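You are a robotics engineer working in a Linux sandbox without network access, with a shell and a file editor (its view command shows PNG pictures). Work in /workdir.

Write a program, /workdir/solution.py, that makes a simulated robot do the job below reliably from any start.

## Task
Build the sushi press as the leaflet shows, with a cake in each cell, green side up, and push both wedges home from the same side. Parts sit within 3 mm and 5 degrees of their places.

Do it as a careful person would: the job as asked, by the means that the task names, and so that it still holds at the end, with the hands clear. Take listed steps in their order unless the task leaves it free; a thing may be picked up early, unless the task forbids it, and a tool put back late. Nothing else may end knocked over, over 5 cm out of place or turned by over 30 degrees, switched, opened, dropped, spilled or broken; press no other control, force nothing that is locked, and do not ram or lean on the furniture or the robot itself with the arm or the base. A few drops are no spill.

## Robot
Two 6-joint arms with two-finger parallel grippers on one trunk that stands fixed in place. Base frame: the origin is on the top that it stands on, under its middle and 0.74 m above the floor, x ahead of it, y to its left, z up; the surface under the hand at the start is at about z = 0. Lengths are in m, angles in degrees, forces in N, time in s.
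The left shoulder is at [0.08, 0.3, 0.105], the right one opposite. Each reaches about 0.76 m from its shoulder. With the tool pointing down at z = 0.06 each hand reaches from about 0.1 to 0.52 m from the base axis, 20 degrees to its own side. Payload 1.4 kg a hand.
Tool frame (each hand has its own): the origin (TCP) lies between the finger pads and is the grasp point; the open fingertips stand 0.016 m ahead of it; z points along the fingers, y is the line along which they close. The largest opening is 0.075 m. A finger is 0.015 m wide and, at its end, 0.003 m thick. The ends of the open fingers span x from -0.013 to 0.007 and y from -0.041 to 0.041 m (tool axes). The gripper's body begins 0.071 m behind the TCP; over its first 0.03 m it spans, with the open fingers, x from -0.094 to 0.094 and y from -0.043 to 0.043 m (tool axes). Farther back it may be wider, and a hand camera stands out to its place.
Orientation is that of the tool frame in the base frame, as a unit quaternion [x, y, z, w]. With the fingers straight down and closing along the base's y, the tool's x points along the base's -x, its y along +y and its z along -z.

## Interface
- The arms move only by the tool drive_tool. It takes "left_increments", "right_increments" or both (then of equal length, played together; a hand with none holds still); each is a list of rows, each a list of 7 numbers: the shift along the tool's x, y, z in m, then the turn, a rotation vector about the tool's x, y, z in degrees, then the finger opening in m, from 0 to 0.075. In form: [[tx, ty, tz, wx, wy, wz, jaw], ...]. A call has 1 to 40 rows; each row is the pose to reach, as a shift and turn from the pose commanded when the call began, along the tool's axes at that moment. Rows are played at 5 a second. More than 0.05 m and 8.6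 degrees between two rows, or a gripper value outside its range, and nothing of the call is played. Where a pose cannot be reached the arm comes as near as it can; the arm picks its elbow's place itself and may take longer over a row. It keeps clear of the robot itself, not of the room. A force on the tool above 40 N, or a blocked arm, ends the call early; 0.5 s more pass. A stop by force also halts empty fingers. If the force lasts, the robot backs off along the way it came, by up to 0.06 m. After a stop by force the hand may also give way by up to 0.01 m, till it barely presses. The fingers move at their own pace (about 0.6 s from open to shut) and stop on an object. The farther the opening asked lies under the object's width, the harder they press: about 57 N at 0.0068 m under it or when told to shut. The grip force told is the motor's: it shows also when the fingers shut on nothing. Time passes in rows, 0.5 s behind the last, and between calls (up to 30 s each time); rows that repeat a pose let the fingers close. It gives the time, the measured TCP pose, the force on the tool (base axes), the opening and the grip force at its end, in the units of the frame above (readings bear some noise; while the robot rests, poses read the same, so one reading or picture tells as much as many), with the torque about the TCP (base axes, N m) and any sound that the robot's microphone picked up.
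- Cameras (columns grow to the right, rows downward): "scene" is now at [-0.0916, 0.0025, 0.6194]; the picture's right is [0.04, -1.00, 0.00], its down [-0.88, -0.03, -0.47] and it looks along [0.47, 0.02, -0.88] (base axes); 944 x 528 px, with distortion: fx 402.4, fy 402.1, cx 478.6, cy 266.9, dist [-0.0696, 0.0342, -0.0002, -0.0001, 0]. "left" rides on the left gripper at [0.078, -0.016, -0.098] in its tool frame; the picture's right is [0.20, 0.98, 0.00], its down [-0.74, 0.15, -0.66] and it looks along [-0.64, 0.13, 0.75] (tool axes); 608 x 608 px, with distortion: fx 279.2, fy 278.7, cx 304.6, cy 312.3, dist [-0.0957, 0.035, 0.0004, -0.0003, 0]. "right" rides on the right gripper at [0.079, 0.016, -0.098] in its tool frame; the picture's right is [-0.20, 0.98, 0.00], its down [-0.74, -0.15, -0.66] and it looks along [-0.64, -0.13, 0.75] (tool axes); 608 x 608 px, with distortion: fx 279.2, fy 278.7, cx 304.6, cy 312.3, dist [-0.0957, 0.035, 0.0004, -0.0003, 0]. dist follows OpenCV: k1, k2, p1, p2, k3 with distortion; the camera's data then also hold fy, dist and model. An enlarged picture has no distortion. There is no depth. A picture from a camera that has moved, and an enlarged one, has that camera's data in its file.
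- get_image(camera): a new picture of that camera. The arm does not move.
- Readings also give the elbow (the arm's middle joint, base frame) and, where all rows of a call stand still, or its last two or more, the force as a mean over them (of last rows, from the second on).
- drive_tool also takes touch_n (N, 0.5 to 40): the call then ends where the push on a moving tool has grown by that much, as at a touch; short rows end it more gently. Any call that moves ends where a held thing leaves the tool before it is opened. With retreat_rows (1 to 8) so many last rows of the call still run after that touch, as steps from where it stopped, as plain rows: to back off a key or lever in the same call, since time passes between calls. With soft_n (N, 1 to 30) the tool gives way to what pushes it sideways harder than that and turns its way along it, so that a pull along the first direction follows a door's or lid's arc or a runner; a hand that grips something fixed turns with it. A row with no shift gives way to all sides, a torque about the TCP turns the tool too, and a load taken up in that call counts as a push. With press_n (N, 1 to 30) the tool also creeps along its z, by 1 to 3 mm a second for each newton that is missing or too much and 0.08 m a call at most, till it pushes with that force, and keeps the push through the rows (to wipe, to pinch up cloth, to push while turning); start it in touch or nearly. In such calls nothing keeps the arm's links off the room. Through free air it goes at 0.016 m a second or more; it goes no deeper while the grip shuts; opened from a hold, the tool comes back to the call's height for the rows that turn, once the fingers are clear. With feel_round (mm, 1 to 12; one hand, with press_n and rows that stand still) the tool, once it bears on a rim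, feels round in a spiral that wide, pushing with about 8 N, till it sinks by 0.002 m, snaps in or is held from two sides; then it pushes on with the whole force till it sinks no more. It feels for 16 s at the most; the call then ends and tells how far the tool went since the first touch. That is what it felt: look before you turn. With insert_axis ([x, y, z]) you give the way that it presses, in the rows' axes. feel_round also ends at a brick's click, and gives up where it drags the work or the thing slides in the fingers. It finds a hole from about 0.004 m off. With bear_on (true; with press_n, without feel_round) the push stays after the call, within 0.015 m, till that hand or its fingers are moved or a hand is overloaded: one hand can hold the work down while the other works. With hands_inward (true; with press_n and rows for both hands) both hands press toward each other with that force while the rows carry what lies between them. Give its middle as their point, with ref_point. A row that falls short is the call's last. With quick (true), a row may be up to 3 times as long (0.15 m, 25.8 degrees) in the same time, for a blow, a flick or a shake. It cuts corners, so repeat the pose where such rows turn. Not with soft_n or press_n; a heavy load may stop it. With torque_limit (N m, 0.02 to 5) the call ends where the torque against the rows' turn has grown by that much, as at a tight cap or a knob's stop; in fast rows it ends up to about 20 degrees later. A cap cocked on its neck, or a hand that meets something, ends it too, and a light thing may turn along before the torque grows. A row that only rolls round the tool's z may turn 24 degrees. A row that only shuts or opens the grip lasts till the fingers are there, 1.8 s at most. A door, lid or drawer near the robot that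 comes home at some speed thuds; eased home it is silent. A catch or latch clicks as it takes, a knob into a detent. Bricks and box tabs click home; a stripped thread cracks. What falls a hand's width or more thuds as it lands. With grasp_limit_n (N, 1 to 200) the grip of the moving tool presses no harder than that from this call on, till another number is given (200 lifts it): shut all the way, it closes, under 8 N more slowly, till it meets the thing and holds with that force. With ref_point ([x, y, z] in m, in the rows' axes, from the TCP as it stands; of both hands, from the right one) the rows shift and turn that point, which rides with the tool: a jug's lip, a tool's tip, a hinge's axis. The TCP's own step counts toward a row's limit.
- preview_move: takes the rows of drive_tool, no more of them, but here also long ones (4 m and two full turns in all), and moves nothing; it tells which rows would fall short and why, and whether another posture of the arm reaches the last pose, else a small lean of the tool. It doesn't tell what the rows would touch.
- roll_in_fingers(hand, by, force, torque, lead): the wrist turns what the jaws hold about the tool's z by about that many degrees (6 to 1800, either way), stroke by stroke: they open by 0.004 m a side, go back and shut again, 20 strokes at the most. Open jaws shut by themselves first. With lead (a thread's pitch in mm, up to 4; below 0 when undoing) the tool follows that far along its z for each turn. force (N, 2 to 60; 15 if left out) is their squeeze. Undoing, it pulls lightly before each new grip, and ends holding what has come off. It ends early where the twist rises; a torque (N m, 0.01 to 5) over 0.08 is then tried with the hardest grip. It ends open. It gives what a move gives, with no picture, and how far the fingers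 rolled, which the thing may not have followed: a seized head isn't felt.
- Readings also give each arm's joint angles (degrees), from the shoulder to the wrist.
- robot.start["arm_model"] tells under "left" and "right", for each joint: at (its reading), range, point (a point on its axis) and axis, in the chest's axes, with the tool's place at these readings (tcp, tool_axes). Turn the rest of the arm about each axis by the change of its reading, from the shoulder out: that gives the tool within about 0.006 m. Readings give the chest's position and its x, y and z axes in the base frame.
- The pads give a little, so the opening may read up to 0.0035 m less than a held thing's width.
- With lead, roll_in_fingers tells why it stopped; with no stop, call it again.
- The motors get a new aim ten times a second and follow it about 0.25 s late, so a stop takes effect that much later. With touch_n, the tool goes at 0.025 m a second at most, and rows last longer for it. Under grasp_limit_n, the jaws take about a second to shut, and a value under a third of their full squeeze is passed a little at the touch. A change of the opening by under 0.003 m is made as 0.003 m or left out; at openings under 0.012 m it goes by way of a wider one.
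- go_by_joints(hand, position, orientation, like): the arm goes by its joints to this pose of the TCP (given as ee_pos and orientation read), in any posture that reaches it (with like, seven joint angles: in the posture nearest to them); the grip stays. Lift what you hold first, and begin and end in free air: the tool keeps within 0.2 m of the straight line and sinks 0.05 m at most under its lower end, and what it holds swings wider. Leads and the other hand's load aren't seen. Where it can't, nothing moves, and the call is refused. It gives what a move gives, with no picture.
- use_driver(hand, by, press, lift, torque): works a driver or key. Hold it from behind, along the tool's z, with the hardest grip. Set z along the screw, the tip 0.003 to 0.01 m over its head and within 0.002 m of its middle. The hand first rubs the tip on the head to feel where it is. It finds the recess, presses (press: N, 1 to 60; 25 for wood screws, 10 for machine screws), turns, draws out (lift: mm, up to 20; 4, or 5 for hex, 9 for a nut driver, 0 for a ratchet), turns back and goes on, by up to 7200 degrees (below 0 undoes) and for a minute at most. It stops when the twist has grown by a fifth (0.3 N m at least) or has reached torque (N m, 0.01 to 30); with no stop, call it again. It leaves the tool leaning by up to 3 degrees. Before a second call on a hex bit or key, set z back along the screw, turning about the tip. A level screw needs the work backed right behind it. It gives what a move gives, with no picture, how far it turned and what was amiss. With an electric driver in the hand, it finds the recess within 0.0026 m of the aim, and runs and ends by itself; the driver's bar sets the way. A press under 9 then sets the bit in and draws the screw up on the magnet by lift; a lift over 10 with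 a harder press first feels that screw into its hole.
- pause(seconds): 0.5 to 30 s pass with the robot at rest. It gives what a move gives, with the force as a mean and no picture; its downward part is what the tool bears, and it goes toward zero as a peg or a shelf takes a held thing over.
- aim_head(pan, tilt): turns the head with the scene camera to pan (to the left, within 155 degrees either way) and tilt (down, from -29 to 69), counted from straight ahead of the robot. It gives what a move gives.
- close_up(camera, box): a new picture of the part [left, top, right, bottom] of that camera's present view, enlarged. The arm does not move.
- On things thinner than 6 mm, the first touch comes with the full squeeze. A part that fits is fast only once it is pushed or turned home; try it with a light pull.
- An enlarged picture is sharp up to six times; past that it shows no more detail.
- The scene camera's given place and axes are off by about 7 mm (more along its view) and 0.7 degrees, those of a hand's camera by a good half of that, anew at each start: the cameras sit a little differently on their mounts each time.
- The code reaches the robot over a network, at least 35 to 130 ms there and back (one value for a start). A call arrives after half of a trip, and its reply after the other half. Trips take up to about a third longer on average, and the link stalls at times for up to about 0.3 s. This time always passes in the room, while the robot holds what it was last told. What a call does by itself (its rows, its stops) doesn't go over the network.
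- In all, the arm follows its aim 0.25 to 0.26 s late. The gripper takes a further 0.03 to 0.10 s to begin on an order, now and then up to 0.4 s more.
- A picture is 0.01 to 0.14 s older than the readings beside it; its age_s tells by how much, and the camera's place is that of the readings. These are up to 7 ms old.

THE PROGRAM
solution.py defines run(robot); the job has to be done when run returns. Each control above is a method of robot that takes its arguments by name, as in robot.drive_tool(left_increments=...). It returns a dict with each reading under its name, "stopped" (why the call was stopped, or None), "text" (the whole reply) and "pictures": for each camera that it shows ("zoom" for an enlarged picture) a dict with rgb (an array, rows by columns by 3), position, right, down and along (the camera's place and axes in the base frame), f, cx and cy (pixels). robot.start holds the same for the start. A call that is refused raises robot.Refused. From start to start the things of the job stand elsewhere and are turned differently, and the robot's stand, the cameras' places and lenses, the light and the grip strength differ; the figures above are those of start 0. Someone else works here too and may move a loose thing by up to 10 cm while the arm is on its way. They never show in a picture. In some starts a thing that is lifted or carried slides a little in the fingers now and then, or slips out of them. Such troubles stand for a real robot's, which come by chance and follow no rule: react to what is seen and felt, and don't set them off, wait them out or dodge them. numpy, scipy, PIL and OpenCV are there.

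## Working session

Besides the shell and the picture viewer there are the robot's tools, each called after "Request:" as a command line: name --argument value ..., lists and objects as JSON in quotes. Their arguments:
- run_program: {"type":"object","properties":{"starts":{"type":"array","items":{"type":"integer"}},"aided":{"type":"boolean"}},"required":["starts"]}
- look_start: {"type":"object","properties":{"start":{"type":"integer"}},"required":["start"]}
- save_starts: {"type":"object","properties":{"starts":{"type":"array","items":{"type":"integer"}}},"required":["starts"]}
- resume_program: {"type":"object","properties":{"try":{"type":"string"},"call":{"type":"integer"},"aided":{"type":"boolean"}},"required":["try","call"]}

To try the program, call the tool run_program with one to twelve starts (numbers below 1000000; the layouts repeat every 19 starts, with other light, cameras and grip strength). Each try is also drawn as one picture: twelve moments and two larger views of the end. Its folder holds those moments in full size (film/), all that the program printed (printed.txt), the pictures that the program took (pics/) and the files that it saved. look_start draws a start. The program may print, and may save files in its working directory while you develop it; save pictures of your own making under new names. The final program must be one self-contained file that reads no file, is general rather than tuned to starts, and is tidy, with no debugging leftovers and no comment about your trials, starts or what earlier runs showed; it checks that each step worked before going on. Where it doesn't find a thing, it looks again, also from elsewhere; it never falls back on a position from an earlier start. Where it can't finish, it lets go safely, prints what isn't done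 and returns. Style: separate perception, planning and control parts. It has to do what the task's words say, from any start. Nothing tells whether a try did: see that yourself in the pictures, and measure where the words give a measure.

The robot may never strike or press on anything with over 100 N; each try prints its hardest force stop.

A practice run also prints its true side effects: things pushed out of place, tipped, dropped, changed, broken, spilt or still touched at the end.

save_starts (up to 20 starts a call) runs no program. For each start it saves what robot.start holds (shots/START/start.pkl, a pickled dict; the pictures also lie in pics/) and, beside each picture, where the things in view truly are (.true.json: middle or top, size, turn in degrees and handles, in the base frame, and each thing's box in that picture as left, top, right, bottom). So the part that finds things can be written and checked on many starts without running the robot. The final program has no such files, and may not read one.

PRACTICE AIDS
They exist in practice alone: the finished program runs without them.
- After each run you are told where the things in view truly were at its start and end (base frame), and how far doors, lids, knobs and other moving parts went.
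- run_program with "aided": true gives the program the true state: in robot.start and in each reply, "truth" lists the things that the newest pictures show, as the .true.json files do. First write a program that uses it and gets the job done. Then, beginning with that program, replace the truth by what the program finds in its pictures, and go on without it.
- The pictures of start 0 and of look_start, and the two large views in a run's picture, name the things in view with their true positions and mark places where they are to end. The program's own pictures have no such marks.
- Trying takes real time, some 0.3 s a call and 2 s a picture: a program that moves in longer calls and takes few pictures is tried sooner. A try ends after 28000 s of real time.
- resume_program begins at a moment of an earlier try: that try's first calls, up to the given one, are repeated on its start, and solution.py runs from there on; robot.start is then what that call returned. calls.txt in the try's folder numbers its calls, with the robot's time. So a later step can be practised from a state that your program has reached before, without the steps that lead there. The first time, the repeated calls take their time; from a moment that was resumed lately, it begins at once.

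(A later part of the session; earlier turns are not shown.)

Request:
run_program --starts '[9,11,12,13,14,15,16,17,18]' --aided true

```text
start 9: the program ran to its end; ended at 1070 s after 580 calls; force stops 0; side effects: none; picture: runs/037_start9/film.png
truly, at the start (base frame, m): sushi press base middle [0.378, -0.033, 0.07], turned -97.0 degrees; long mould wall middle [0.266, 0.284, 0.03], turned -93.0 degrees; thick end wall middle [0.406, 0.435, 0.005], turned 175.0 degrees; thin divider middle [0.426, 0.305, 0.027], turned -3.0 degrees; long mould wall middle [0.324, 0.281, 0.03], turned -93.0 degrees; thick end wall middle [0.225, 0.064, 0.019], turned 21.0 degrees; thin divider middle [0.422, 0.245, 0.027], turned -3.0 degrees; knotweed sushi cake middle [0.255, -0.135, 0.015], turned 169.0 degrees; knotweed sushi cake middle [0.27, -0.338, 0.023], turned 78.0 degrees; knotweed sushi cake middle [0.138, -0.141, 0.015], turned 126.0 degrees; pressing lid middle [0.351, -0.295, 0.027], turned -91.0 degrees; cross bar middle [0.304, -0.545, 0.007], turned -173.0 degrees; wedge middle [0.494, -0.29, 0.018], turned 95.0 degrees; wedge middle [0.464, -0.365, 0.018], turned 135.0 degrees; sushi mould board middle [0.366, 0.278, 0.008], turned -93.0 degrees; sushi cake board middle [0.372, -0.333, 0.004], turned -91.0 degrees
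truly, at the end (base frame, m): sushi press base middle [0.378, -0.033, 0.07], turned -97.0 degrees; long mould wall middle [0.345, -0.029, 0.044], turned 83.0 degrees; thick end wall middle [0.389, 0.052, 0.047], turned 173.0 degrees; thin divider middle [0.381, -0.006, 0.047], turned -7.0 degrees; long mould wall middle [0.411, -0.037, 0.044], turned -97.0 degrees; thick end wall middle [0.367, -0.119, 0.047], turned -7.0 degrees; thin divider middle [0.374, -0.061, 0.047], turned -7.0 degrees; pressing lid middle [0.378, -0.033, 0.077], turned -97.0 degrees; cross bar middle [0.378, -0.032, 0.103], turned -97.0 degrees; wedge middle [0.389, 0.089, 0.12], turned -96.0 degrees; wedge middle [0.359, -0.153, 0.12], turned -95.0 degrees; blue tea bowl middle [0.027, -0.77, 0.023], turned -90.0 degrees; blue tea bowl middle [0.123, -0.738, 0.023], turned -90.0 degrees; side-handled teapot middle [0.078, -0.853, 0.031], turned -90.0 degrees; ringed tea tray middle [0.25, -0.845, 0.006], turned -90.0 degrees
The left cake stuck short of its place.
The press is built.
JUDGE OK wedges 0.3 0.0

start 11: the program ran to its end; ended at 1093 s after 608 calls; force stops 0; side effects: none; picture: runs/037_start11/film.png
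truly, at the start (base frame, m): sushi press base middle [0.375, 0.06, 0.07], turned -90.0 degrees; long mould wall middle [0.264, 0.355, 0.03], turned -91.0 degrees; thick end wall middle [0.34, 0.561, 0.019], turned -39.0 degrees; thin divider middle [0.423, 0.382, 0.027], turned -1.0 degrees; long mould wall middle [0.322, 0.354, 0.03], turned -91.0 degrees; thick end wall middle [0.48, 0.246, 0.027], turned 60.0 degrees; thin divider middle [0.422, 0.322, 0.027], turned -1.0 degrees; knotweed sushi cake middle [0.248, -0.108, 0.022], turned 16.0 degrees; knotweed sushi cake middle [0.219, 0.131, 0.015], turned 165.0 degrees; knotweed sushi cake middle [0.359, -0.459, 0.015], turned -170.0 degrees; pressing lid middle [0.346, -0.177, 0.027], turned -96.0 degrees; cross bar middle [0.365, -0.35, 0.015], turned 0.0 degrees; wedge middle [0.53, -0.266, 0.015], turned -46.0 degrees; wedge middle [0.429, -0.404, 0.01], turned -92.0 degrees; sushi cake board middle [0.365, -0.242, 0.004], turned -90.0 degrees; sushi mould board middle [0.364, 0.353, 0.008], turned -91.0 degrees
truly, at the end (base frame, m): sushi press base middle [0.375, 0.06, 0.07], turned -90.0 degrees; long mould wall middle [0.342, 0.061, 0.044], turned 90.0 degrees; thick end wall middle [0.375, 0.147, 0.047], turned 179.0 degrees; thin divider middle [0.375, 0.032, 0.047], turned 0.0 degrees; long mould wall middle [0.408, 0.06, 0.044], turned -90.0 degrees; thick end wall middle [0.376, -0.025, 0.047], turned 0.0 degrees; thin divider middle [0.375, 0.089, 0.047], turned 0.0 degrees; knotweed sushi cake middle [0.375, 0.061, 0.043], turned -90.0 degrees; knotweed sushi cake middle [0.377, 0.004, 0.043], turned -90.0 degrees; pressing lid middle [0.376, 0.061, 0.077], turned -90.0 degrees; cross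 bar middle [0.375, 0.06, 0.103], turned 90.0 degrees; wedge middle [0.371, 0.182, 0.12], turned -90.0 degrees; wedge middle [0.37, -0.062, 0.12], turned -92.0 degrees; blue tea bowl middle [0.027, -0.67, 0.023], turned -90.0 degrees; blue tea bowl middle [0.123, -0.638, 0.023], turned -90.0 degrees; side-handled teapot middle [0.078, -0.753, 0.031], turned -90.0 degrees
The press is built.
JUDGE OK wedges 0.2 -0.8

start 12: the program ran to its end; ended at 4178 s after 1885 calls; force stops 0; side effects: none; picture: runs/037_start12/film.png
truly, at the start (base frame, m): sushi press base middle [0.379, -0.094, 0.07], turned -77.0 degrees; long mould wall middle [0.291, 0.202, 0.03], turned -89.0 degrees; thick end wall middle [0.553, 0.247, 0.023], turned -138.0 degrees; thin divider middle [0.449, 0.235, 0.027], turned 1.0 degrees; long mould wall middle [0.349, 0.203, 0.03], turned -89.0 degrees; thick end wall middle [0.246, 0.007, 0.019], turned 118.0 degrees; thin divider middle [0.45, 0.175, 0.027], turned 1.0 degrees; knotweed sushi cake middle [0.209, -0.205, 0.015], turned 1.0 degrees; knotweed sushi cake middle [0.276, -0.379, 0.023], turned -92.0 degrees; knotweed sushi cake middle [0.426, -0.587, 0.015], turned 58.0 degrees; pressing lid middle [0.343, -0.354, 0.027], turned -90.0 degrees; cross bar middle [0.365, -0.5, 0.015], turned 0.0 degrees; wedge middle [0.419, -0.301, 0.018], turned 149.0 degrees; wedge middle [0.497, -0.272, 0.018], turned 172.0 degrees; sushi mould board middle [0.391, 0.204, 0.008], turned -89.0 degrees; sushi cake board middle [0.365, -0.392, 0.004], turned -90.0 degrees
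truly, at the end (base frame, m): sushi press base middle [0.379, -0.094, 0.07], turned -77.0 degrees; long mould wall middle [0.348, -0.102, 0.044], turned -77.0 degrees; thick end wall middle [0.36, -0.01, 0.047], turned -167.0 degrees; thin divider middle [0.374, -0.067, 0.047], turned 13.0 degrees; long mould wall middle [0.412, -0.087, 0.044], turned -77.0 degrees; thick end wall middle [0.4, -0.177, 0.047], turned 13.0 degrees; thin divider middle [0.386, -0.122, 0.047], turned -167.0 degrees; pressing lid middle [0.381, -0.094, 0.077], turned 103.0 degrees; cross bar middle [0.484, -0.223, 0.013], turned -101.0 degrees; wedge middle [0.398, -0.215, 0.116], turned -76.0 degrees; wedge middle [0.337, 0.021, 0.114], turned -76.0 degrees; blue tea bowl middle [0.027, -0.82, 0.023], turned -90.0 degrees; blue tea bowl middle [0.123, -0.788, 0.023], turned -90.0 degrees; side-handled teapot middle [0.078, -0.903, 0.031], turned -90.0 degrees
The left end wall stuck short of its place.
left wedge: the press is not to be seen.
The left wedge does not sit in its place.
The left wedge does not sit in its place.
left wedge: a wedge is not to be found.
The left wedge does not sit in its place.
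left wedge: a wedge is not to be found.
The left wedge does not sit in its place.
left wedge: a wedge is not to be found.
left wedge: a wedge is not to be found.
left wedge: a wedge is not to be found.
left wedge: a wedge is not to be found.
left wedge: a wedge is not to be found.
left wedge: a wedge is not to be found.
left wedge: a wedge is not to be found.
left wedge: a wedge is not to be found.
left wedge: a wedge is not to be found.
left wedge: a wedge is not to be found.
left wedge: a wedge is not to be found.
left wedge: a wedge is not to be found.
left wedge: a wedge is not to be found.
left wedge: a wedge is not to be found.
left wedge: a wedge is not to be found.
Not in place: left wedge.
JUDGE FAIL bar [149.  73. -90.] t177; left wedge [  0. -11.  -6.] t22; right wedge [ 0. -4. -4.] t21 wedges -10.8 -4.5

start 13: the program ran to its end; ended at 988 s after 548 calls; force stops 0; side effects: none; picture: runs/037_start13/film.png
truly, at the start (base frame, m): sushi press base middle [0.375, -0.24, 0.07], turned -90.0 degrees; long mould wall middle [0.287, 0.052, 0.03], turned -87.0 degrees; thick end wall middle [0.153, 0.138, 0.019], turned 31.0 degrees; thin divider middle [0.444, 0.09, 0.027], turned 3.0 degrees; long mould wall middle [0.345, 0.055, 0.03], turned -87.0 degrees; thick end wall middle [0.209, -0.172, 0.019], turned -77.0 degrees; thin divider middle [0.447, 0.03, 0.027], turned 3.0 degrees; knotweed sushi cake middle [0.486, -0.319, 0.015], turned -117.0 degrees; knotweed sushi cake middle [0.266, -0.241, 0.015], turned -87.0 degrees; knotweed sushi cake middle [0.229, -0.564, 0.023], turned -83.0 degrees; pressing lid middle [0.346, -0.519, 0.027], turned 101.0 degrees; cross bar middle [0.38, -0.694, 0.013], turned 16.0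 degrees; wedge middle [0.484, -0.172, 0.01], turned 33.0 degrees; wedge middle [0.114, -0.641, 0.01], turned 96.0 degrees; sushi press leaflet middle [0.641, -0.227, 0.133], turned -90.0 degrees; sushi mould board middle [0.387, 0.057, 0.008], turned -87.0 degrees
truly, at the end (base frame, m): sushi press base middle [0.375, -0.24, 0.07], turned -90.0 degrees; long mould wall middle [0.408, -0.241, 0.044], turned 90.0 degrees; thick end wall middle [0.376, -0.154, 0.047], turned 0.0 degrees; thin divider middle [0.376, -0.269, 0.047], turned 0.0 degrees; long mould wall middle [0.342, -0.241, 0.044], turned -90.0 degrees; thick end wall middle [0.376, -0.326, 0.047], turned -180.0 degrees; thin divider middle [0.376, -0.212, 0.047], turned 0.0 degrees; pressing lid middle [0.375, -0.24, 0.077], turned 90.0 degrees; cross bar middle [0.375, -0.24, 0.103], turned 90.0 degrees; wedge middle [0.371, -0.362, 0.12], turned -89.0 degrees; wedge middle [0.371, -0.118, 0.12], turned -91.0 degrees; sushi cake board middle [0.365, -0.542, 0.004], turned -90.0 degrees; blue tea bowl middle [0.123, -0.938, 0.023], turned -90.0 degrees; blue tea bowl middle [0.027, -0.97, 0.023], turned -90.0 degrees
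The press is built.
JUDGE OK wedges 0.2 0.2

start 14: the program ran to its end; ended at 887 s after 499 calls; force stops 0; side effects: none; picture: runs/037_start14/film.png
truly, at the start (base frame, m): sushi press base middle [0.375, -0.04, 0.07], turned -90.0 degrees; long mould wall middle [0.277, 0.247, 0.03], turned -87.0 degrees; thick end wall middle [0.421, 0.453, 0.019], turned 168.0 degrees; thin divider middle [0.433, 0.287, 0.027], turned 3.0 degrees; long mould wall middle [0.335, 0.251, 0.03], turned -87.0 degrees; thick end wall middle [0.154, 0.025, 0.019], turned 108.0 degrees; thin divider middle [0.436, 0.227, 0.027], turned 3.0 degrees; knotweed sushi cake middle [0.256, -0.085, 0.015], turned -19.0 degrees; knotweed sushi cake middle [0.22, -0.515, 0.019], turned -82.0 degrees; pressing lid middle [0.343, -0.333, 0.027], turned -96.0 degrees; cross bar middle [0.432, -0.534, 0.013], turned 9.0 degrees; wedge middle [0.254, 0.038, 0.01], turned -14.0 degrees; wedge middle [0.24, -0.347, 0.018], turned 13.0 degrees; sushi mould board middle [0.376, 0.254, 0.008], turned -87.0 degrees; sushi cake board middle [0.361, -0.373, 0.004], turned -96.0 degrees; sushi press leaflet middle [0.639, -0.04, 0.133], turned -90.0 degrees
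truly, at the end (base frame, m): sushi press base middle [0.375, -0.04, 0.07], turned -90.0 degrees; long mould wall middle [0.342, -0.041, 0.044], turned 90.0 degrees; thick end wall middle [0.375, 0.046, 0.047], turned -180.0 degrees; thin divider middle [0.375, -0.012, 0.047], turned 0.0 degrees; long mould wall middle [0.408, -0.041, 0.044], turned -90.0 degrees; thick end wall middle [0.375, -0.126, 0.047], turned 0.0 degrees; thin divider middle [0.375, -0.069, 0.047], turned 0.0 degrees; knotweed sushi cake middle [0.375, -0.097, 0.043], turned -89.0 degrees; knotweed sushi cake middle [0.372, -0.04, 0.043], turned -90.0 degrees; pressing lid middle [0.376, -0.039, 0.077], turned -90.0 degrees; cross bar middle [0.375, -0.04, 0.103], turned 90.0 degrees; wedge middle [0.37, 0.082, 0.12], turned -89.0 degrees; wedge middle [0.37, -0.162, 0.12], turned -90.0 degrees; blue tea bowl middle [0.027, -0.77, 0.023], turned -90.0 degrees; blue tea bowl middle [0.123, -0.738, 0.023], turned -90.0 degrees; side-handled teapot middle [0.078, -0.853, 0.031], turned -90.0 degrees
The press is built.
JUDGE OK wedges -0.8 -0.8

start 15: the program ran to its end; ended at 928 s after 491 calls; force stops 0; side effects: none; picture: runs/037_start15/film.png
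truly, at the start (base frame, m): sushi press base middle [0.375, -0.04, 0.07], turned -90.0 degrees; long mould wall middle [0.273, 0.249, 0.03], turned -88.0 degrees; thick end wall middle [0.515, 0.387, 0.025], turned 3.0 degrees; thin divider middle [0.429, 0.285, 0.027], turned 2.0 degrees; long mould wall middle [0.331, 0.251, 0.03], turned -88.0 degrees; thick end wall middle [0.244, 0.051, 0.019], turned -149.0 degrees; thin divider middle [0.432, 0.225, 0.027], turned 2.0 degrees; knotweed sushi cake middle [0.231, -0.053, 0.015], turned 12.0 degrees; knotweed sushi cake middle [0.444, -0.399, 0.023], turned 81.0 degrees; knotweed sushi cake middle [0.159, -0.211, 0.019], turned -59.0 degrees; pressing lid middle [0.292, -0.258, 0.027], turned -24.0 degrees; cross bar middle [0.293, -0.537, 0.007], turned 4.0 degrees; wedge middle [0.49, -0.341, 0.016], turned -64.0 degrees; wedge middle [0.296, -0.41, 0.018], turned 75.0 degrees; sushi mould board middle [0.373, 0.253, 0.008], turned -88.0 degrees; sushi cake board middle [0.327, -0.34, 0.004], turned -93.0 degrees
truly, at the end (base frame, m): sushi press base middle [0.375, -0.04, 0.07], turned -90.0 degrees; long mould wall middle [0.408, -0.041, 0.044], turned -90.0 degrees; thick end wall middle [0.375, 0.046, 0.047], turned 0.0 degrees; thin divider middle [0.376, -0.013, 0.047], turned 0.0 degrees; long mould wall middle [0.342, -0.041, 0.044], turned 90.0 degrees; thick end wall middle [0.375, -0.127, 0.047], turned -180.0 degrees; thin divider middle [0.375, -0.069, 0.047], turned 0.0 degrees; pressing lid middle [0.376, -0.041, 0.077], turned 90.0 degrees; cross bar middle [0.375, -0.04, 0.103], turned 90.0 degrees; wedge middle [0.371, 0.082, 0.12], turned -90.0 degrees; wedge middle [0.371,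 -0.163, 0.12], turned -90.0 degrees; blue tea bowl middle [0.027, -0.77, 0.023], turned -90.0 degrees; blue tea bowl middle [0.123, -0.738, 0.023], turned -90.0 degrees; side-handled teapot middle [0.078, -0.853, 0.031], turned -90.0 degrees; teapot lid middle [0.023, -0.955, 0.014], turned -90.0 degrees; ringed tea tray middle [0.25, -0.845, 0.006], turned -90.0 degrees
The press is built.
JUDGE OK wedges 0.2 0.2

start 16: the program ran to its end; ended at 990 s after 510 calls; force stops 0; side effects: none; picture: runs/037_start16/film.png
truly, at the start (base frame, m): sushi press base middle [0.327, -0.038, 0.07], turned -89.0 degrees; long mould wall middle [0.229, 0.27, 0.03], turned -88.0 degrees; thick end wall middle [0.344, 0.421, 0.025], turned -76.0 degrees; thin divider middle [0.386, 0.306, 0.027], turned 2.0 degrees; long mould wall middle [0.287, 0.272, 0.03], turned -88.0 degrees; thick end wall middle [0.216, -0.077, 0.019], turned -75.0 degrees; thin divider middle [0.388, 0.246, 0.027], turned 2.0 degrees; knotweed sushi cake middle [0.435, -0.195, 0.02], turned 161.0 degrees; knotweed sushi cake middle [0.105, -0.161, 0.015], turned -133.0 degrees; knotweed sushi cake middle [0.383, -0.27, 0.023], turned 2.0 degrees; pressing lid middle [0.299, -0.33, 0.027], turned -104.0 degrees; cross bar middle [0.315, -0.45, 0.015], turned 0.0 degrees; wedge middle [0.295, -0.53, 0.01], turned -80.0 degrees; wedge middle [0.068, -0.463, 0.01], turned 61.0 degrees; sushi mould board middle [0.329, 0.273, 0.008], turned -88.0 degrees; sushi cake board middle [0.315, -0.342, 0.004], turned -90.0 degrees
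truly, at the end (base frame, m): sushi press base middle [0.327, -0.038, 0.07], turned -89.0 degrees; long mould wall middle [0.36, -0.038, 0.044], turned -89.0 degrees; thick end wall middle [0.325, 0.047, 0.047], turned -179.0 degrees; thin divider middle [0.326, -0.011, 0.047], turned 1.0 degrees; long mould wall middle [0.294, -0.039, 0.044], turned 91.0 degrees; thick end wall middle [0.329, -0.125, 0.047], turned -179.0 degrees; thin divider middle [0.328, -0.067, 0.047], turned 1.0 degrees; pressing lid middle [0.327, -0.039, 0.077], turned -89.0 degrees; cross bar middle [0.327, -0.038, 0.103], turned 91.0 degrees; wedge middle [0.311, 0.084, 0.12], turned -91.0 degrees; wedge middle [0.068, -0.463, 0.01], turned 61.0 degrees; blue tea bowl middle [0.073, -0.738, 0.023], turned -90.0 degrees; blue tea bowl middle [-0.023, -0.77, 0.023], turned -90.0 degrees; side-handled teapot middle [0.028, -0.853, 0.031], turned -90.0 degrees; ringed tea tray middle [0.2, -0.845, 0.006], turned -90.0 degrees; sushi cake board middle [0.315, -0.342, 0.004], turned -90.0 degrees
right wedge: no wedge can be taken.
right wedge: no wedge can be taken.
right wedge: no wedge can be taken.
right wedge: no wedge can be taken.
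right wedge: no wedge can be taken.
right wedge: no wedge can be taken.
right wedge: no wedge can be taken.
right wedge: no wedge can be taken.
right wedge: no wedge can be taken.
right wedge: no wedge can be taken.
right wedge: no wedge can be taken.
right wedge: no wedge can be taken.
right wedge: no wedge can be taken.
right wedge: no wedge can be taken.
right wedge: no wedge can be taken.
right wedge: no wedge can be taken.
right wedge: no wedge can be taken.
right wedge: no wedge can be taken.
right wedge: no wedge can be taken.
right wedge: no wedge can be taken.
Not in place: left wedge, right wedge.
JUDGE FAIL left wedge [ -0. -10.   0.] t7; right wedge [-244.  -10.    0.] t7 wedges -9.6 -9.6

start 17: the program ran to its end; ended at 855 s after 423 calls; force stops 0; side effects: none; picture: runs/037_start17/film.png
truly, at the start (base frame, m): sushi press base middle [0.328, -0.036, 0.07], turned -89.0 degrees; long mould wall middle [0.225, 0.268, 0.03], turned -91.0 degrees; thick end wall middle [0.442, 0.371, 0.027], turned 118.0 degrees; thin divider middle [0.384, 0.294, 0.027], turned -1.0 degrees; long mould wall middle [0.283, 0.267, 0.03], turned -91.0 degrees; thick end wall middle [0.303, 0.442, 0.005], turned -144.0 degrees; thin divider middle [0.383, 0.234, 0.027], turned -1.0 degrees; knotweed sushi cake middle [0.138, -0.232, 0.019], turned -30.0 degrees; knotweed sushi cake middle [0.209, -0.129, 0.015], turned 133.0 degrees; knotweed sushi cake middle [0.428, -0.227, 0.023], turned -101.0 degrees; pressing lid middle [0.293, -0.304, 0.027], turned -90.0 degrees; cross bar middle [0.315, -0.45, 0.015], turned 0.0 degrees; wedge middle [0.289, -0.515, 0.01], turned -106.0 degrees; wedge middle [0.465, -0.354, 0.018], turned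 -152.0 degrees; sushi cake board middle [0.315, -0.342, 0.004], turned -90.0 degrees; sushi mould board middle [0.325, 0.266, 0.008], turned -91.0 degrees
truly, at the end (base frame, m): sushi press base middle [0.328, -0.036, 0.07], turned -89.0 degrees; long mould wall middle [0.295, -0.037, 0.044], turned 91.0 degrees; thick end wall middle [0.327, 0.05, 0.047], turned 0.0 degrees; thin divider middle [0.384, 0.296, 0.027], turned -2.0 degrees; long mould wall middle [0.361, -0.036, 0.044], turned -89.0 degrees; thick end wall middle [0.303, 0.442, 0.005], turned -144.0 degrees; thin divider middle [0.383, 0.235, 0.027], turned -1.0 degrees; knotweed sushi cake middle [0.138, -0.232, 0.019], turned -30.0 degrees; knotweed sushi cake middle [0.209, -0.129, 0.015], turned 133.0 degrees; knotweed sushi cake middle [0.428, -0.227, 0.023], turned -101.0 degrees; pressing lid middle [0.293, -0.304, 0.027], turned -90.0 degrees; cross bar middle [0.315, -0.45, 0.015], turned 0.0 degrees; wedge middle [0.289, -0.515, 0.01], turned -106.0 degrees; wedge middle [0.465, -0.354, 0.018], turned -152.0 degrees; blue tea bowl middle [0.073, -0.738, 0.023], turned -90.0 degrees; side-handled teapot middle [0.028, -0.853, 0.031], turned -90.0 degrees
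truly, parts that move: door lever turns from 0 (shut) to 40 (open) degrees: -0 at the start, -0 to -0 on the way, -0 at the end
left end wall: the fingers did not close on the end wall as they should.
left end wall: the fingers did not close on the end wall as they should.
left end wall: the fingers did not close on the end wall as they should.
left end wall: the fingers did not close on the end wall as they should.
left end wall: the fingers did not close on the end wall as they should.
right end wall: the fingers did not close on the end wall as they should.
right end wall: the fingers did not close on the end wall as they should.
Not in place: right end wall, left divider, right divider, middle cake, left cake, right cake, lid, bar, left wedge, right wedge.
JUDGE FAIL right end wall [-172.    1.   -0.] t0; left divider [-242.   60.  -20.] t0; right divider [-298.   60.  -20.] t0; middle cake unseen; left cake unseen; right cake unseen; lid [267. -40. -50.] t0; bar [414. -20. -88.] t0; left wedge [ 442.  136. -102.] t0; right wedge [ 198.  136. -102.] t0 wedges 135.7 135.7

start 18: the program ran to its end; ended at 1021 s after 545 calls; force stops 0; side effects: none; picture: runs/037_start18/film.png
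truly, at the start (base frame, m): sushi press base middle [0.377, -0.033, 0.07], turned -87.0 degrees; long mould wall middle [0.266, 0.296, 0.03], turned -93.0 degrees; thick end wall middle [0.432, 0.404, 0.027], turned 1.0 degrees; thin divider middle [0.426, 0.316, 0.027], turned -3.0 degrees; long mould wall middle [0.324, 0.292, 0.03], turned -93.0 degrees; thick end wall middle [0.487, 0.118, 0.023], turned -77.0 degrees; thin divider middle [0.422, 0.257, 0.027], turned -3.0 degrees; knotweed sushi cake middle [0.201, -0.101, 0.015], turned -82.0 degrees; knotweed sushi cake middle [0.257, -0.326, 0.023], turned -92.0 degrees; knotweed sushi cake middle [0.147, -0.191, 0.015], turned 143.0 degrees; pressing lid middle [0.343, -0.304, 0.027], turned -90.0 degrees; cross bar middle [0.279, -0.519, 0.007], turned 155.0 degrees; wedge middle [0.486, -0.136, 0.01], turned 54.0 degrees; wedge middle [0.473, -0.347, 0.018], turned -123.0 degrees; sushi mould board middle [0.366, 0.29, 0.008], turned -93.0 degrees; sushi cake board middle [0.365, -0.342, 0.004], turned -90.0 degrees
truly, at the end (base frame, m): sushi press base middle [0.377, -0.033, 0.07], turned -87.0 degrees; long mould wall middle [0.344, -0.034, 0.044], turned 93.0 degrees; thick end wall middle [0.372, 0.053, 0.047], turned 3.0 degrees; thin divider middle [0.375, -0.005, 0.047], turned 3.0 degrees; long mould wall middle [0.41, -0.031, 0.044], turned -87.0 degrees; thick end wall middle [0.382, -0.119, 0.047], turned 3.0 degrees; thin divider middle [0.379, -0.061, 0.047], turned 3.0 degrees; pressing lid middle [0.378, -0.033, 0.077], turned -87.0 degrees; cross bar middle [0.377, -0.034, 0.103], turned -87.0 degrees; wedge middle [0.365, 0.089, 0.12], turned -86.0 degrees; wedge middle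 [0.38, -0.155, 0.12], turned -87.0 degrees; blue tea bowl middle [0.027, -0.77, 0.023], turned -90.0 degrees; blue tea bowl middle [0.123, -0.738, 0.023], turned -90.0 degrees; side-handled teapot middle [0.078, -0.853, 0.031], turned -90.0 degrees; teapot lid middle [0.023, -0.955, 0.014], turned -90.0 degrees; ringed tea tray middle [0.25, -0.845, 0.006], turned -90.0 degrees
middle cake: the fingers did not close on the cake as they should.
The press is built.
JUDGE OK wedges -1.3 0.9
```

```bash
cd /workdir; grep -n "!!\|PICK\|PUT\|TRUE MOVE" runs/037_start12/dev.txt | grep -A14 "PICK bar" | head -22 | cut -c1-170; echo; grep -n "!!\|PICK\|PUT\|TRUE MOVE" runs/037_start17/dev.txt | tail -n +5 | cut -c1-150
```

```text
312: 926  727 #364 PICK bar right w30 tilt 15 cam-high jaw 48 g0.8 c0.4 drop None at [ 351.8 -491.8   28.3] 
314: 935  741 #369 PICK bar right w30 tilt 15 cam-high jaw 48 g0.8 c0.4 drop None at [ 334.6 -492.    28.3] 
316: 938  743 #371 PICK bar right w30 tilt 15 cam-high jaw 48 g0.8 c0.4 drop None at [ 323.8 -492.4   28.3] 
318: 941  745 #373 PICK bar right w30 tilt 15 cam-high jaw 48 g0.8 c0.2 drop None at [ 313.8 -492.2   29.1] 
327: 954  755 #383 PUT right w30 tilt 15 cam-high jaw 40 g0.0 c0.9 drop 0.0 at [375.5 -74.7 116.8]
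339: 980  778 #396 PICK left wedge right w11 tilt 37 cam-high jaw 23 g3.8 c2.3 drop None at [ 401.5 -315.9   33.1] 
341: 997  790 #401 PICK left wedge right w14 tilt 15  jaw 26 g0.9 c1.3 drop None at [ 430.3 -271.5   29.6] 
343:1009  801 #406 PICK left wedge right w14 tilt 18 cam-low jaw 32 g0.6 c0.0 drop None at [ 494.8 -234.8   32.9] 
345:1030  810 #411 PICK left wedge right w8 tilt 32 cam-high jaw 26 g2.4 c1.1 drop None at [ 508.3 -298.8   26.1] 
354:1054  833 #426 PUT right w8 tilt 61 cam-low jaw 24 g0.0 c0.0 drop None at [186.8 -54.   58.5]
358:1074  856 #435 PICK left wedge left w14 tilt 0  jaw 32 g0.6 c0.0 drop None at [197.5 -34.5  24. ] 
367:1096  894 #451 PUT left w14 tilt 0  jaw 30 g0.0 c0.0 drop None at [199.1 -39.6  23.7]
373:1111  912 #461 PICK left wedge left w14 tilt 0  jaw 32 g0.6 c0.0 drop None at [198.1 -39.5  24. ] 
381:1126  927 #474 !! left wedge: the press is not to be seen.
402:1154  948 #487 PUT left w14 tilt 0  jaw 30 g0.0 c0.0 drop None at [193.5 -37.5  23.1]
408:1171  979 #498 PICK left wedge left w8 tilt 60 cam-low jaw 26 g2.6 c0.0 drop None at [190.7 -32.1  57.3] 
417:1186  998 #511 PUT left w8 tilt 30 cam-high jaw 24 g0.0 c1.3 drop None at [173.4  33.6  18.1]
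422:1197 1018 #520 PICK left wedge left w14 tilt 15 cam-high jaw 32 g0.7 c0.1 drop None at [147.2 -10.3  21.4] 

66: 318  187 #81 PICK left end wall left w10 tilt 15 cam-low jaw 28 g1.7 c0.0 drop None at [428.2 283.4  41.5] 
73: 331  210 #93 !! left end wall: the fingers did not close on the end wall as they should.
92: 353  227 #107 PICK left end wall left w10 tilt 30 cam-low jaw 28 g2.7 c0.0 drop None at [330.  286.6  52.6] 
99: 368  253 #117 !! left end wall: the fingers did not close on the end wall as they should.
119: 384  260 #124 PICK left end wall left w10 tilt 45 cam-low jaw 28 g1.1 c0.0 drop None at [355.8 286.2  50.3] 
141: 415  284 #135 PICK left end wall left w10 tilt 15 cam-low jaw 28 g1.7 c0.0 drop None at [427.8 285.2  42.2] 
148: 427  313 #148 !! left end wall: the fingers did not close on the end wall as they should.
168: 451  330 #162 PICK left end wall left w10 tilt 30 cam-low jaw 28 g2.7 c0.0 drop None at [329.1 286.7  52.7] 
175: 465  353 #171 !! left end wall: the fingers did not close on the end wall as they should.
195: 480  360 #178 PICK left end wall left w10 tilt 45 cam-low jaw 28 g1.1 c0.0 drop None at [355.2 286.6  50.3] 
198: 506  373 #182 PICK left end wall left w10 tilt 45 cam-low jaw 28 g1.1 c0.0 drop None at [355.1 283.1  50.1] 
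205: 518  392 #191 !! left end wall: the fingers did not close on the end wall as they should.
225: 542  400 #198 PICK left end wall left w10 tilt 16 cam-low jaw 28 g1.7 c0.0 drop None at [418.  399.7  43. ] 
234: 560  422 #209 PUT left w10 tilt 15 cam-low jaw 20 g0.0 c3.5 drop 0.008 at [366.2  39.7  69.7]
249: 586  442 #221 PICK right end wall left w10 tilt 45 cam-low jaw 28 g2.7 c0.0 drop None at [324.7 286.7  50.2] 
256: 601  463 #233 !! right end wall: the fingers did not close on the end wall as they should.
276: 621  471 #240 PICK right end wall left w10 tilt 45 cam-low jaw 28 g1.0 c0.0 drop None at [362.6 286.6  50.3] 
279: 658  483 #244 PICK right end wall left w10 tilt 32 cam-low jaw 36 g0.6 c0.0 drop None at [495.6 286.7  30.2] 
301: 699  518 #263 PICK right end wall left w10 tilt 45 cam-low jaw 28 g2.7 c0.0 drop None at [324.8 288.4  50.5] 
304: 725  534 #269 PICK right end wall left w10 tilt 45 cam-low jaw 28 g2.7 c0.0 drop None at [444.1 284.1  42.3] 
306: 738  545 #273 PICK right end wall left w10 tilt 30 cam-low jaw 28 g2.7 c0.0 drop None at [447.8 283.5  44.6] 
328: 781  573 #292 PICK right end wall left w10 tilt 45 cam-low jaw 28 g2.7 c0.0 drop None at [324.8 285.1  50.5] 
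350: 827  598 #303 PICK right end wall left w10 tilt 45 cam-low jaw 28 g2.7 c0.0 drop None at [324.6 288.5  50.4] 
353: 871  611 #307 PICK right end wall left w10 tilt 45 cam-low jaw 36 g0.6 c0.0 drop None at [380.3 284.1  42.7] 
375: 908  640 #320 PICK right end wall left w10 tilt 45 cam-low jaw 28 g2.7 c0.0 drop None at [324.7 288.5  50.4] 
378: 939  655 #326 PICK right end wall left w10 tilt 45 cam-low jaw 36 g0.6 c0.0 drop None at [382.3 283.   42.5] 
381: 970  670 #332 PICK right end wall left w10 tilt 32 cam-low jaw 36 g0.6 c0.0 drop None at [497.3 288.4  27. ] 
403: 999  702 #350 PICK right end wall left w10 tilt 45 cam-low jaw 28 g2.7 c0.0 drop None at [324.6 288.5  50.4] 
406:1017  718 #356 PICK right end wall left w10 tilt 46 cam-low jaw 28 g2.7 c0.0 drop None at [328.1 283.9  49.4] 
409:1028  723 #359 PICK right end wall left w10 tilt 44 cam-low jaw 28 g2.7 c0.0 drop None at [427.5 282.7  50.5] 
431:1063  746 #372 PICK right end wall left w10 tilt 45 cam-low jaw 28 g2.7 c0.0 drop None at [324.7 288.6  50.4] 
438:1076  770 #382 !! right end wall: the fingers did not close on the end wall as they should.
458:1092  777 #389 PICK right end wall left w10 tilt 45 cam-low jaw 28 g1.1 c0.0 drop None at [355.2 286.8  50.3] 
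480:1125  799 #400 PICK right end wall left w10 tilt 45 cam-low jaw 28 g2.7 c0.0 drop None at [325.2 289.1  50.4] 
483:1149  812 #404 PICK right end wall left w10 tilt 45 cam-low jaw 36 g0.6 c0.0 drop None at [376.4 283.6  42.9] 
486:1161  826 #410 PICK right end wall left w10 tilt 45 cam-low jaw 28 g2.7 c0.5 drop None at [448.9 283.1  42.3] 
489:1181  855 #422 !! Not in place: right end wall, left divider, right divider, middle cake, left cake, right cake, lid, bar, left wedge, right wedge
491:1182  855 #423 !! JUDGE FAIL right end wall [-172.    1.   -0.] t0; left divider [-242.   60.  -20.] t0; right divider [-298.   60.  -20.] t0; mid
```

```bash
cd /workdir && sed -n 312,338p runs/037_start12/dev.txt | grep -v "drive\|feel_to" | cut -c1-210; echo; sed -n 1,24p runs/037_start17/dev.txt | grep -v "drive" | cut -c1-150 | head -30; sed -n 66,91p runs/037_start17/dev.txt | grep -v "drive" | cut -c1-170
```

```text
 926  727 #364 PICK bar right w30 tilt 15 cam-high jaw 48 g0.8 c0.4 drop None at [ 351.8 -491.8   28.3] 
 934  741 #369     loose bar True 0.94/335 moved [-17.1  -0.1   0.   -0.1   0.1  -0.2] cam [ 0.2 -0.6  0.7  0.   0.   0.2] err [-15.2   8.1   0.1] yaw 0/0 tilt 0/0
 935  741 #369 PICK bar right w30 tilt 15 cam-high jaw 48 g0.8 c0.4 drop None at [ 334.6 -492.    28.3] 
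 938  743 #371     loose bar True 0.89/349 moved [-10.8  -0.4  -0.    0.   -0.   -0. ] cam [-0.4 -0.2  0.5 -0.1  0.1  0.2] err [-26.    7.6   0.1] yaw 0/0 tilt 0/0
 938  743 #371 PICK bar right w30 tilt 15 cam-high jaw 48 g0.8 c0.4 drop None at [ 323.8 -492.4   28.3] 
 941  745 #373     loose bar True 0.85/347 moved [-10.    0.1   0.8  -0.6  -0.1   0.1] cam [-0.1  0.   0.  -0.1 -0.1  0.1] err [-36.    7.7   0.9] yaw 0/0 tilt 1/0
 941  745 #373 PICK bar right w30 tilt 15 cam-high jaw 48 g0.8 c0.2 drop None at [ 313.8 -492.2   29.1] 
 944  747 #375     loose bar True 0.87/325 moved [ 1.   0.   0.1 -0.7 -0.1  0. ] cam [-0.3 -0.3  0.2 -0.1  0.   0.1] err [-35.    7.8   1. ] yaw 0/0 tilt 1/0
 947  754 #380     shut {'grasp_limit_n': 40.0} w 29.4 N 36.6
 949  755 #382     held True 0.76/181 moved [ 4.7 -0.1  1.4  0.7 -0.2 -0.5] w 29.4 err [-39.8   8.4   1.6] yaw 1/0 tilt 2/0
 953  755 #383     check False 0.65/2432 [0. 0. 0. 0. 0. 0.]
 954  755 #383 PUT right w30 tilt 15 cam-high jaw 40 g0.0 c0.9 drop 0.0 at [375.5 -74.7 116.8]
 963  767 #388     held True 0.64/187 moved [ 1.7  0.2  0.  -0.7  0.6 -0. ] w 29.4 err [-11.4  50.9  -0.1] yaw -76/-77 tilt 1/2
 964  767 #388     press right True 0.66/734 cam moved [-0.9 -0.3  0.7 -0.2  0.3  0.2] mount [1.6 5.8 0.3] sd [0.5 0.6 0.7]
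 966  767 #389     ends 0.52/362 [-0.  0.  0.] err [-11.6  50.4  -0.6] yaw -76/-77 tilt 1/2 base err [-1.1  9.6  0.2] yaw -76/-77 tilt 0/0
 977  778 #396     press right True 0.58/1068 cam moved [-0.7 -0.9 -0.9 -0.   0.  -0. ] mount [1.6 5.7 0.4] sd [0.5 0.6 0.7]
 978  778 #396     seated True 0.50/331 [-0.1 -0.5 -0.3] TRUE [33.   0.6 24. ] 1.0 deg err [ -9.6  41.6 -24.3] yaw -77/-77 tilt 0/14

 195   17 #10   survey: missing {'cake board': 1} cam [-0.  -1.5 -3.2 -0.2 -0.4  0.3]
 195   17 #10       base        q0.66 [320.4 -46.4  70.2] tilt 0 err [ -7.6 -10.4   0.2] yaw -90/-89 tilt 0/0
 195   17 #10       mould board q0.64 [322.4 255.4   4. ] tilt 0 
 195   17 #10       leaflet     q0.00 [556.4 -35.7 134.5] tilt 1 
 195   17 #10       cake        q0.75 [ 200.2 -137.    14.7] tilt 0 err [-8.8 -8.  -0.3] yaw 132/133 tilt 0/0
 195   17 #10       long wall   q0.70 [222.4 259.   30.2] tilt 0 err [-2.6 -9.   0.2] yaw 88/-91 tilt 0/0
 195   17 #10       long wall   q0.70 [280.4 257.   29.9] tilt 0 err [ -2.6 -10.   -0.1] yaw 88/-91 tilt 0/0
 195   17 #10       cake        q0.67 [ 130.5 -241.2   14.8] tilt 0 err [-7.5 -9.2 -4.2] yaw 146/-30 tilt 0/8
 195   17 #10       cake        q0.65 [ 423.5 -241.1   14.9] tilt 0 err [ -4.5 -14.1  -8.1] yaw -101/-101 tilt 0/0
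 195   17 #10       bar         q0.63 [ 305.5 -464.1    7.2] tilt 1 err [ -9.5 -14.1  -7.8] yaw -0/0 tilt 1/0
 195   17 #10       lid         q0.55 [ 285.7 -316.7   19.5] tilt 1 err [ -7.3 -12.7  -7.5] yaw 89/-90 tilt 1/0
 195   17 #10       end wall    q0.84 [439.8 358.9  27.3] tilt 1 err [ -2.2 -12.1   0.3] yaw 118/118 tilt 1/0
 195   17 #10       divider     q0.75 [379.6 223.5  26.2] tilt 0 err [ -3.4 -10.5  -0.8] yaw 178/-1 tilt 0/0
 195   17 #10       divider     q0.73 [305.1 435.1   3.1] tilt 90 err [-78.9 141.1 -23.9] yaw -144/-1 tilt 90/0
 195   17 #10       end wall    q0.57 [381.8 285.3  26.2] tilt 0 err [-60.2 -85.7  -0.8] yaw 178/118 tilt 0/0
 195   17 #10       wedge       q0.64 [ 273.8 -522.6    9.8] tilt 1 err [-15.2  -7.6  -0.2] yaw -106/-106 tilt 1/0
 195   17 #10       wedge       q0.50 [285.1 574.5  13.4] tilt 61 err [-179.9  928.5   -4.6] yaw 6/-152 tilt 61/0
 201   17 #10 PICK far long wall left w10 tilt 15 cam-low jaw 28 g1.9 c0.0 drop None at [282.4 312.5  48.3] 
 220   69 #19     check False 0.78/618 [0. 0. 0. 0. 0. 0.]
 222   69 #20     press left True 0.82/821 cam moved [ 13.9  -9.3 -11.    2.3  -3.2   0.6] mount [ 1.  -0.9  0.8] sd [2.9 2.9 2.9]
 229   83 #24     check False 0.79/558 [0. 0. 0. 0. 0. 0.]
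 232   83 #25     press left True 0.73/930 cam moved [ 2.9  7.4  4.  -0.6 -1.2 -0.3] mount [0.4 1.8 1.3] sd [1.6 1.9 2.4]
 241   97 #29     check False 0.78/594 [0. 0. 0. 0. 0. 0.]
 243   97 #30     press left True 0.82/759 cam moved [ 2.3 -2.8 -2.9 -0.4 -0.8  0. ] mount [0.3 1.  1. ] sd [1.1 1.6 1.7]
 318  187 #81 PICK left end wall left w10 tilt 15 cam-low jaw 28 g1.7 c0.0 drop None at [428.2 283.4  41.5] 
 326  200 #86     loose end wall True 0.40/185 moved [-0.9  0.2  0.8  0.1 -0.   0.4] cam [ 0.5 -0.4 -0.1  0.1 -0.1 -0.1] err [-59.3 -85.9   0. ] yaw 178/118 tilt 0/0
 328  203 #88     feel_to left 0.4 [-0.4 -0.2  0. ] 0.3 deg
 328  204 #89     feel_to left 0.8 [0.5 0.3 0.5] 0.3 deg
 330  208 #91     shut {'grasp_limit_n': 40.0} w 5.3 N 33.2
 331  210 #93 !! left end wall: the fingers did not close on the end wall as they should.
 344  227 #107     check False 0.72/4311 [0. 0. 0. 0. 0. 0.]
 345  227 #107   survey: missing {'cake board': 1} cam [-0.  -1.5 -3.2 -0.2 -0.4  0.3]
 345  227 #107       base        q0.66 [320.4 -46.4  70.2] tilt 0 err [ -7.6 -10.4   0.2] yaw -90/-89 tilt 0/0
 345  227 #107       mould board q0.64 [322.4 255.4   4. ] tilt 0 
 345  227 #107       leaflet     q0.00 [556.4 -35.7 134.5] tilt 1 
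 345  227 #107       cake        q0.75 [ 200.2 -137.    14.7] tilt 0 err [-8.8 -8.  -0.3] yaw 132/133 tilt 0/0
 345  227 #107       long wall   q0.70 [287.4 -46.4  44. ] tilt 0 err [-7.6 -9.4  0. ] yaw -90/91 tilt 0/0
 345  227 #107       long wall   q0.70 [353.4 -46.5  44. ] tilt 0 err [ -7.6 -10.5   0. ] yaw 90/-89 tilt 0/0
 345  227 #107       cake        q0.67 [ 130.5 -241.2   14.8] tilt 0 err [-7.5 -9.2 -4.2] yaw 146/-30 tilt 0/8
 345  227 #107       cake        q0.65 [ 423.5 -241.1   14.9] tilt 0 err [ -4.5 -14.1  -8.1] yaw -101/-101 tilt 0/0
 345  227 #107       bar         q0.63 [ 305.5 -464.1    7.2] tilt 1 err [ -9.5 -14.1  -7.8] yaw -0/0 tilt 1/0
 345  227 #107       lid         q0.55 [ 285.7 -316.7   19.5] tilt 1 err [ -7.3 -12.7  -7.5] yaw 89/-90 tilt 1/0
 345  227 #107       end wall    q0.84 [439.8 358.9  27.3] tilt 1 err [ -2.2 -12.1   0.3] yaw 118/118 tilt 1/0
 345  227 #107       divider     q0.75 [379.6 223.5  26.2] tilt 0 err [ -3.4 -11.5  -0.8] yaw 178/-1 tilt 0/0
 345  227 #107       divider     q0.73 [305.1 435.1   3.1] tilt 90 err [-78.9 140.1 -23.9] yaw -144/-1 tilt 90/0
 345  227 #107       end wall    q0.57 [382.7 285.1  27. ] tilt 0 err [-59.3 -85.9   0. ] yaw 178/118 tilt 0/0
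 345  227 #107       wedge       q0.64 [ 273.8 -522.6    9.8] tilt 1 err [-15.2  -7.6  -0.2] yaw -106/-106 tilt 1/0
 345  227 #107       wedge       q0.50 [285.1 574.5  13.4] tilt 61 err [-179.9  928.5   -4.6] yaw 6/-152 tilt 61/0
```

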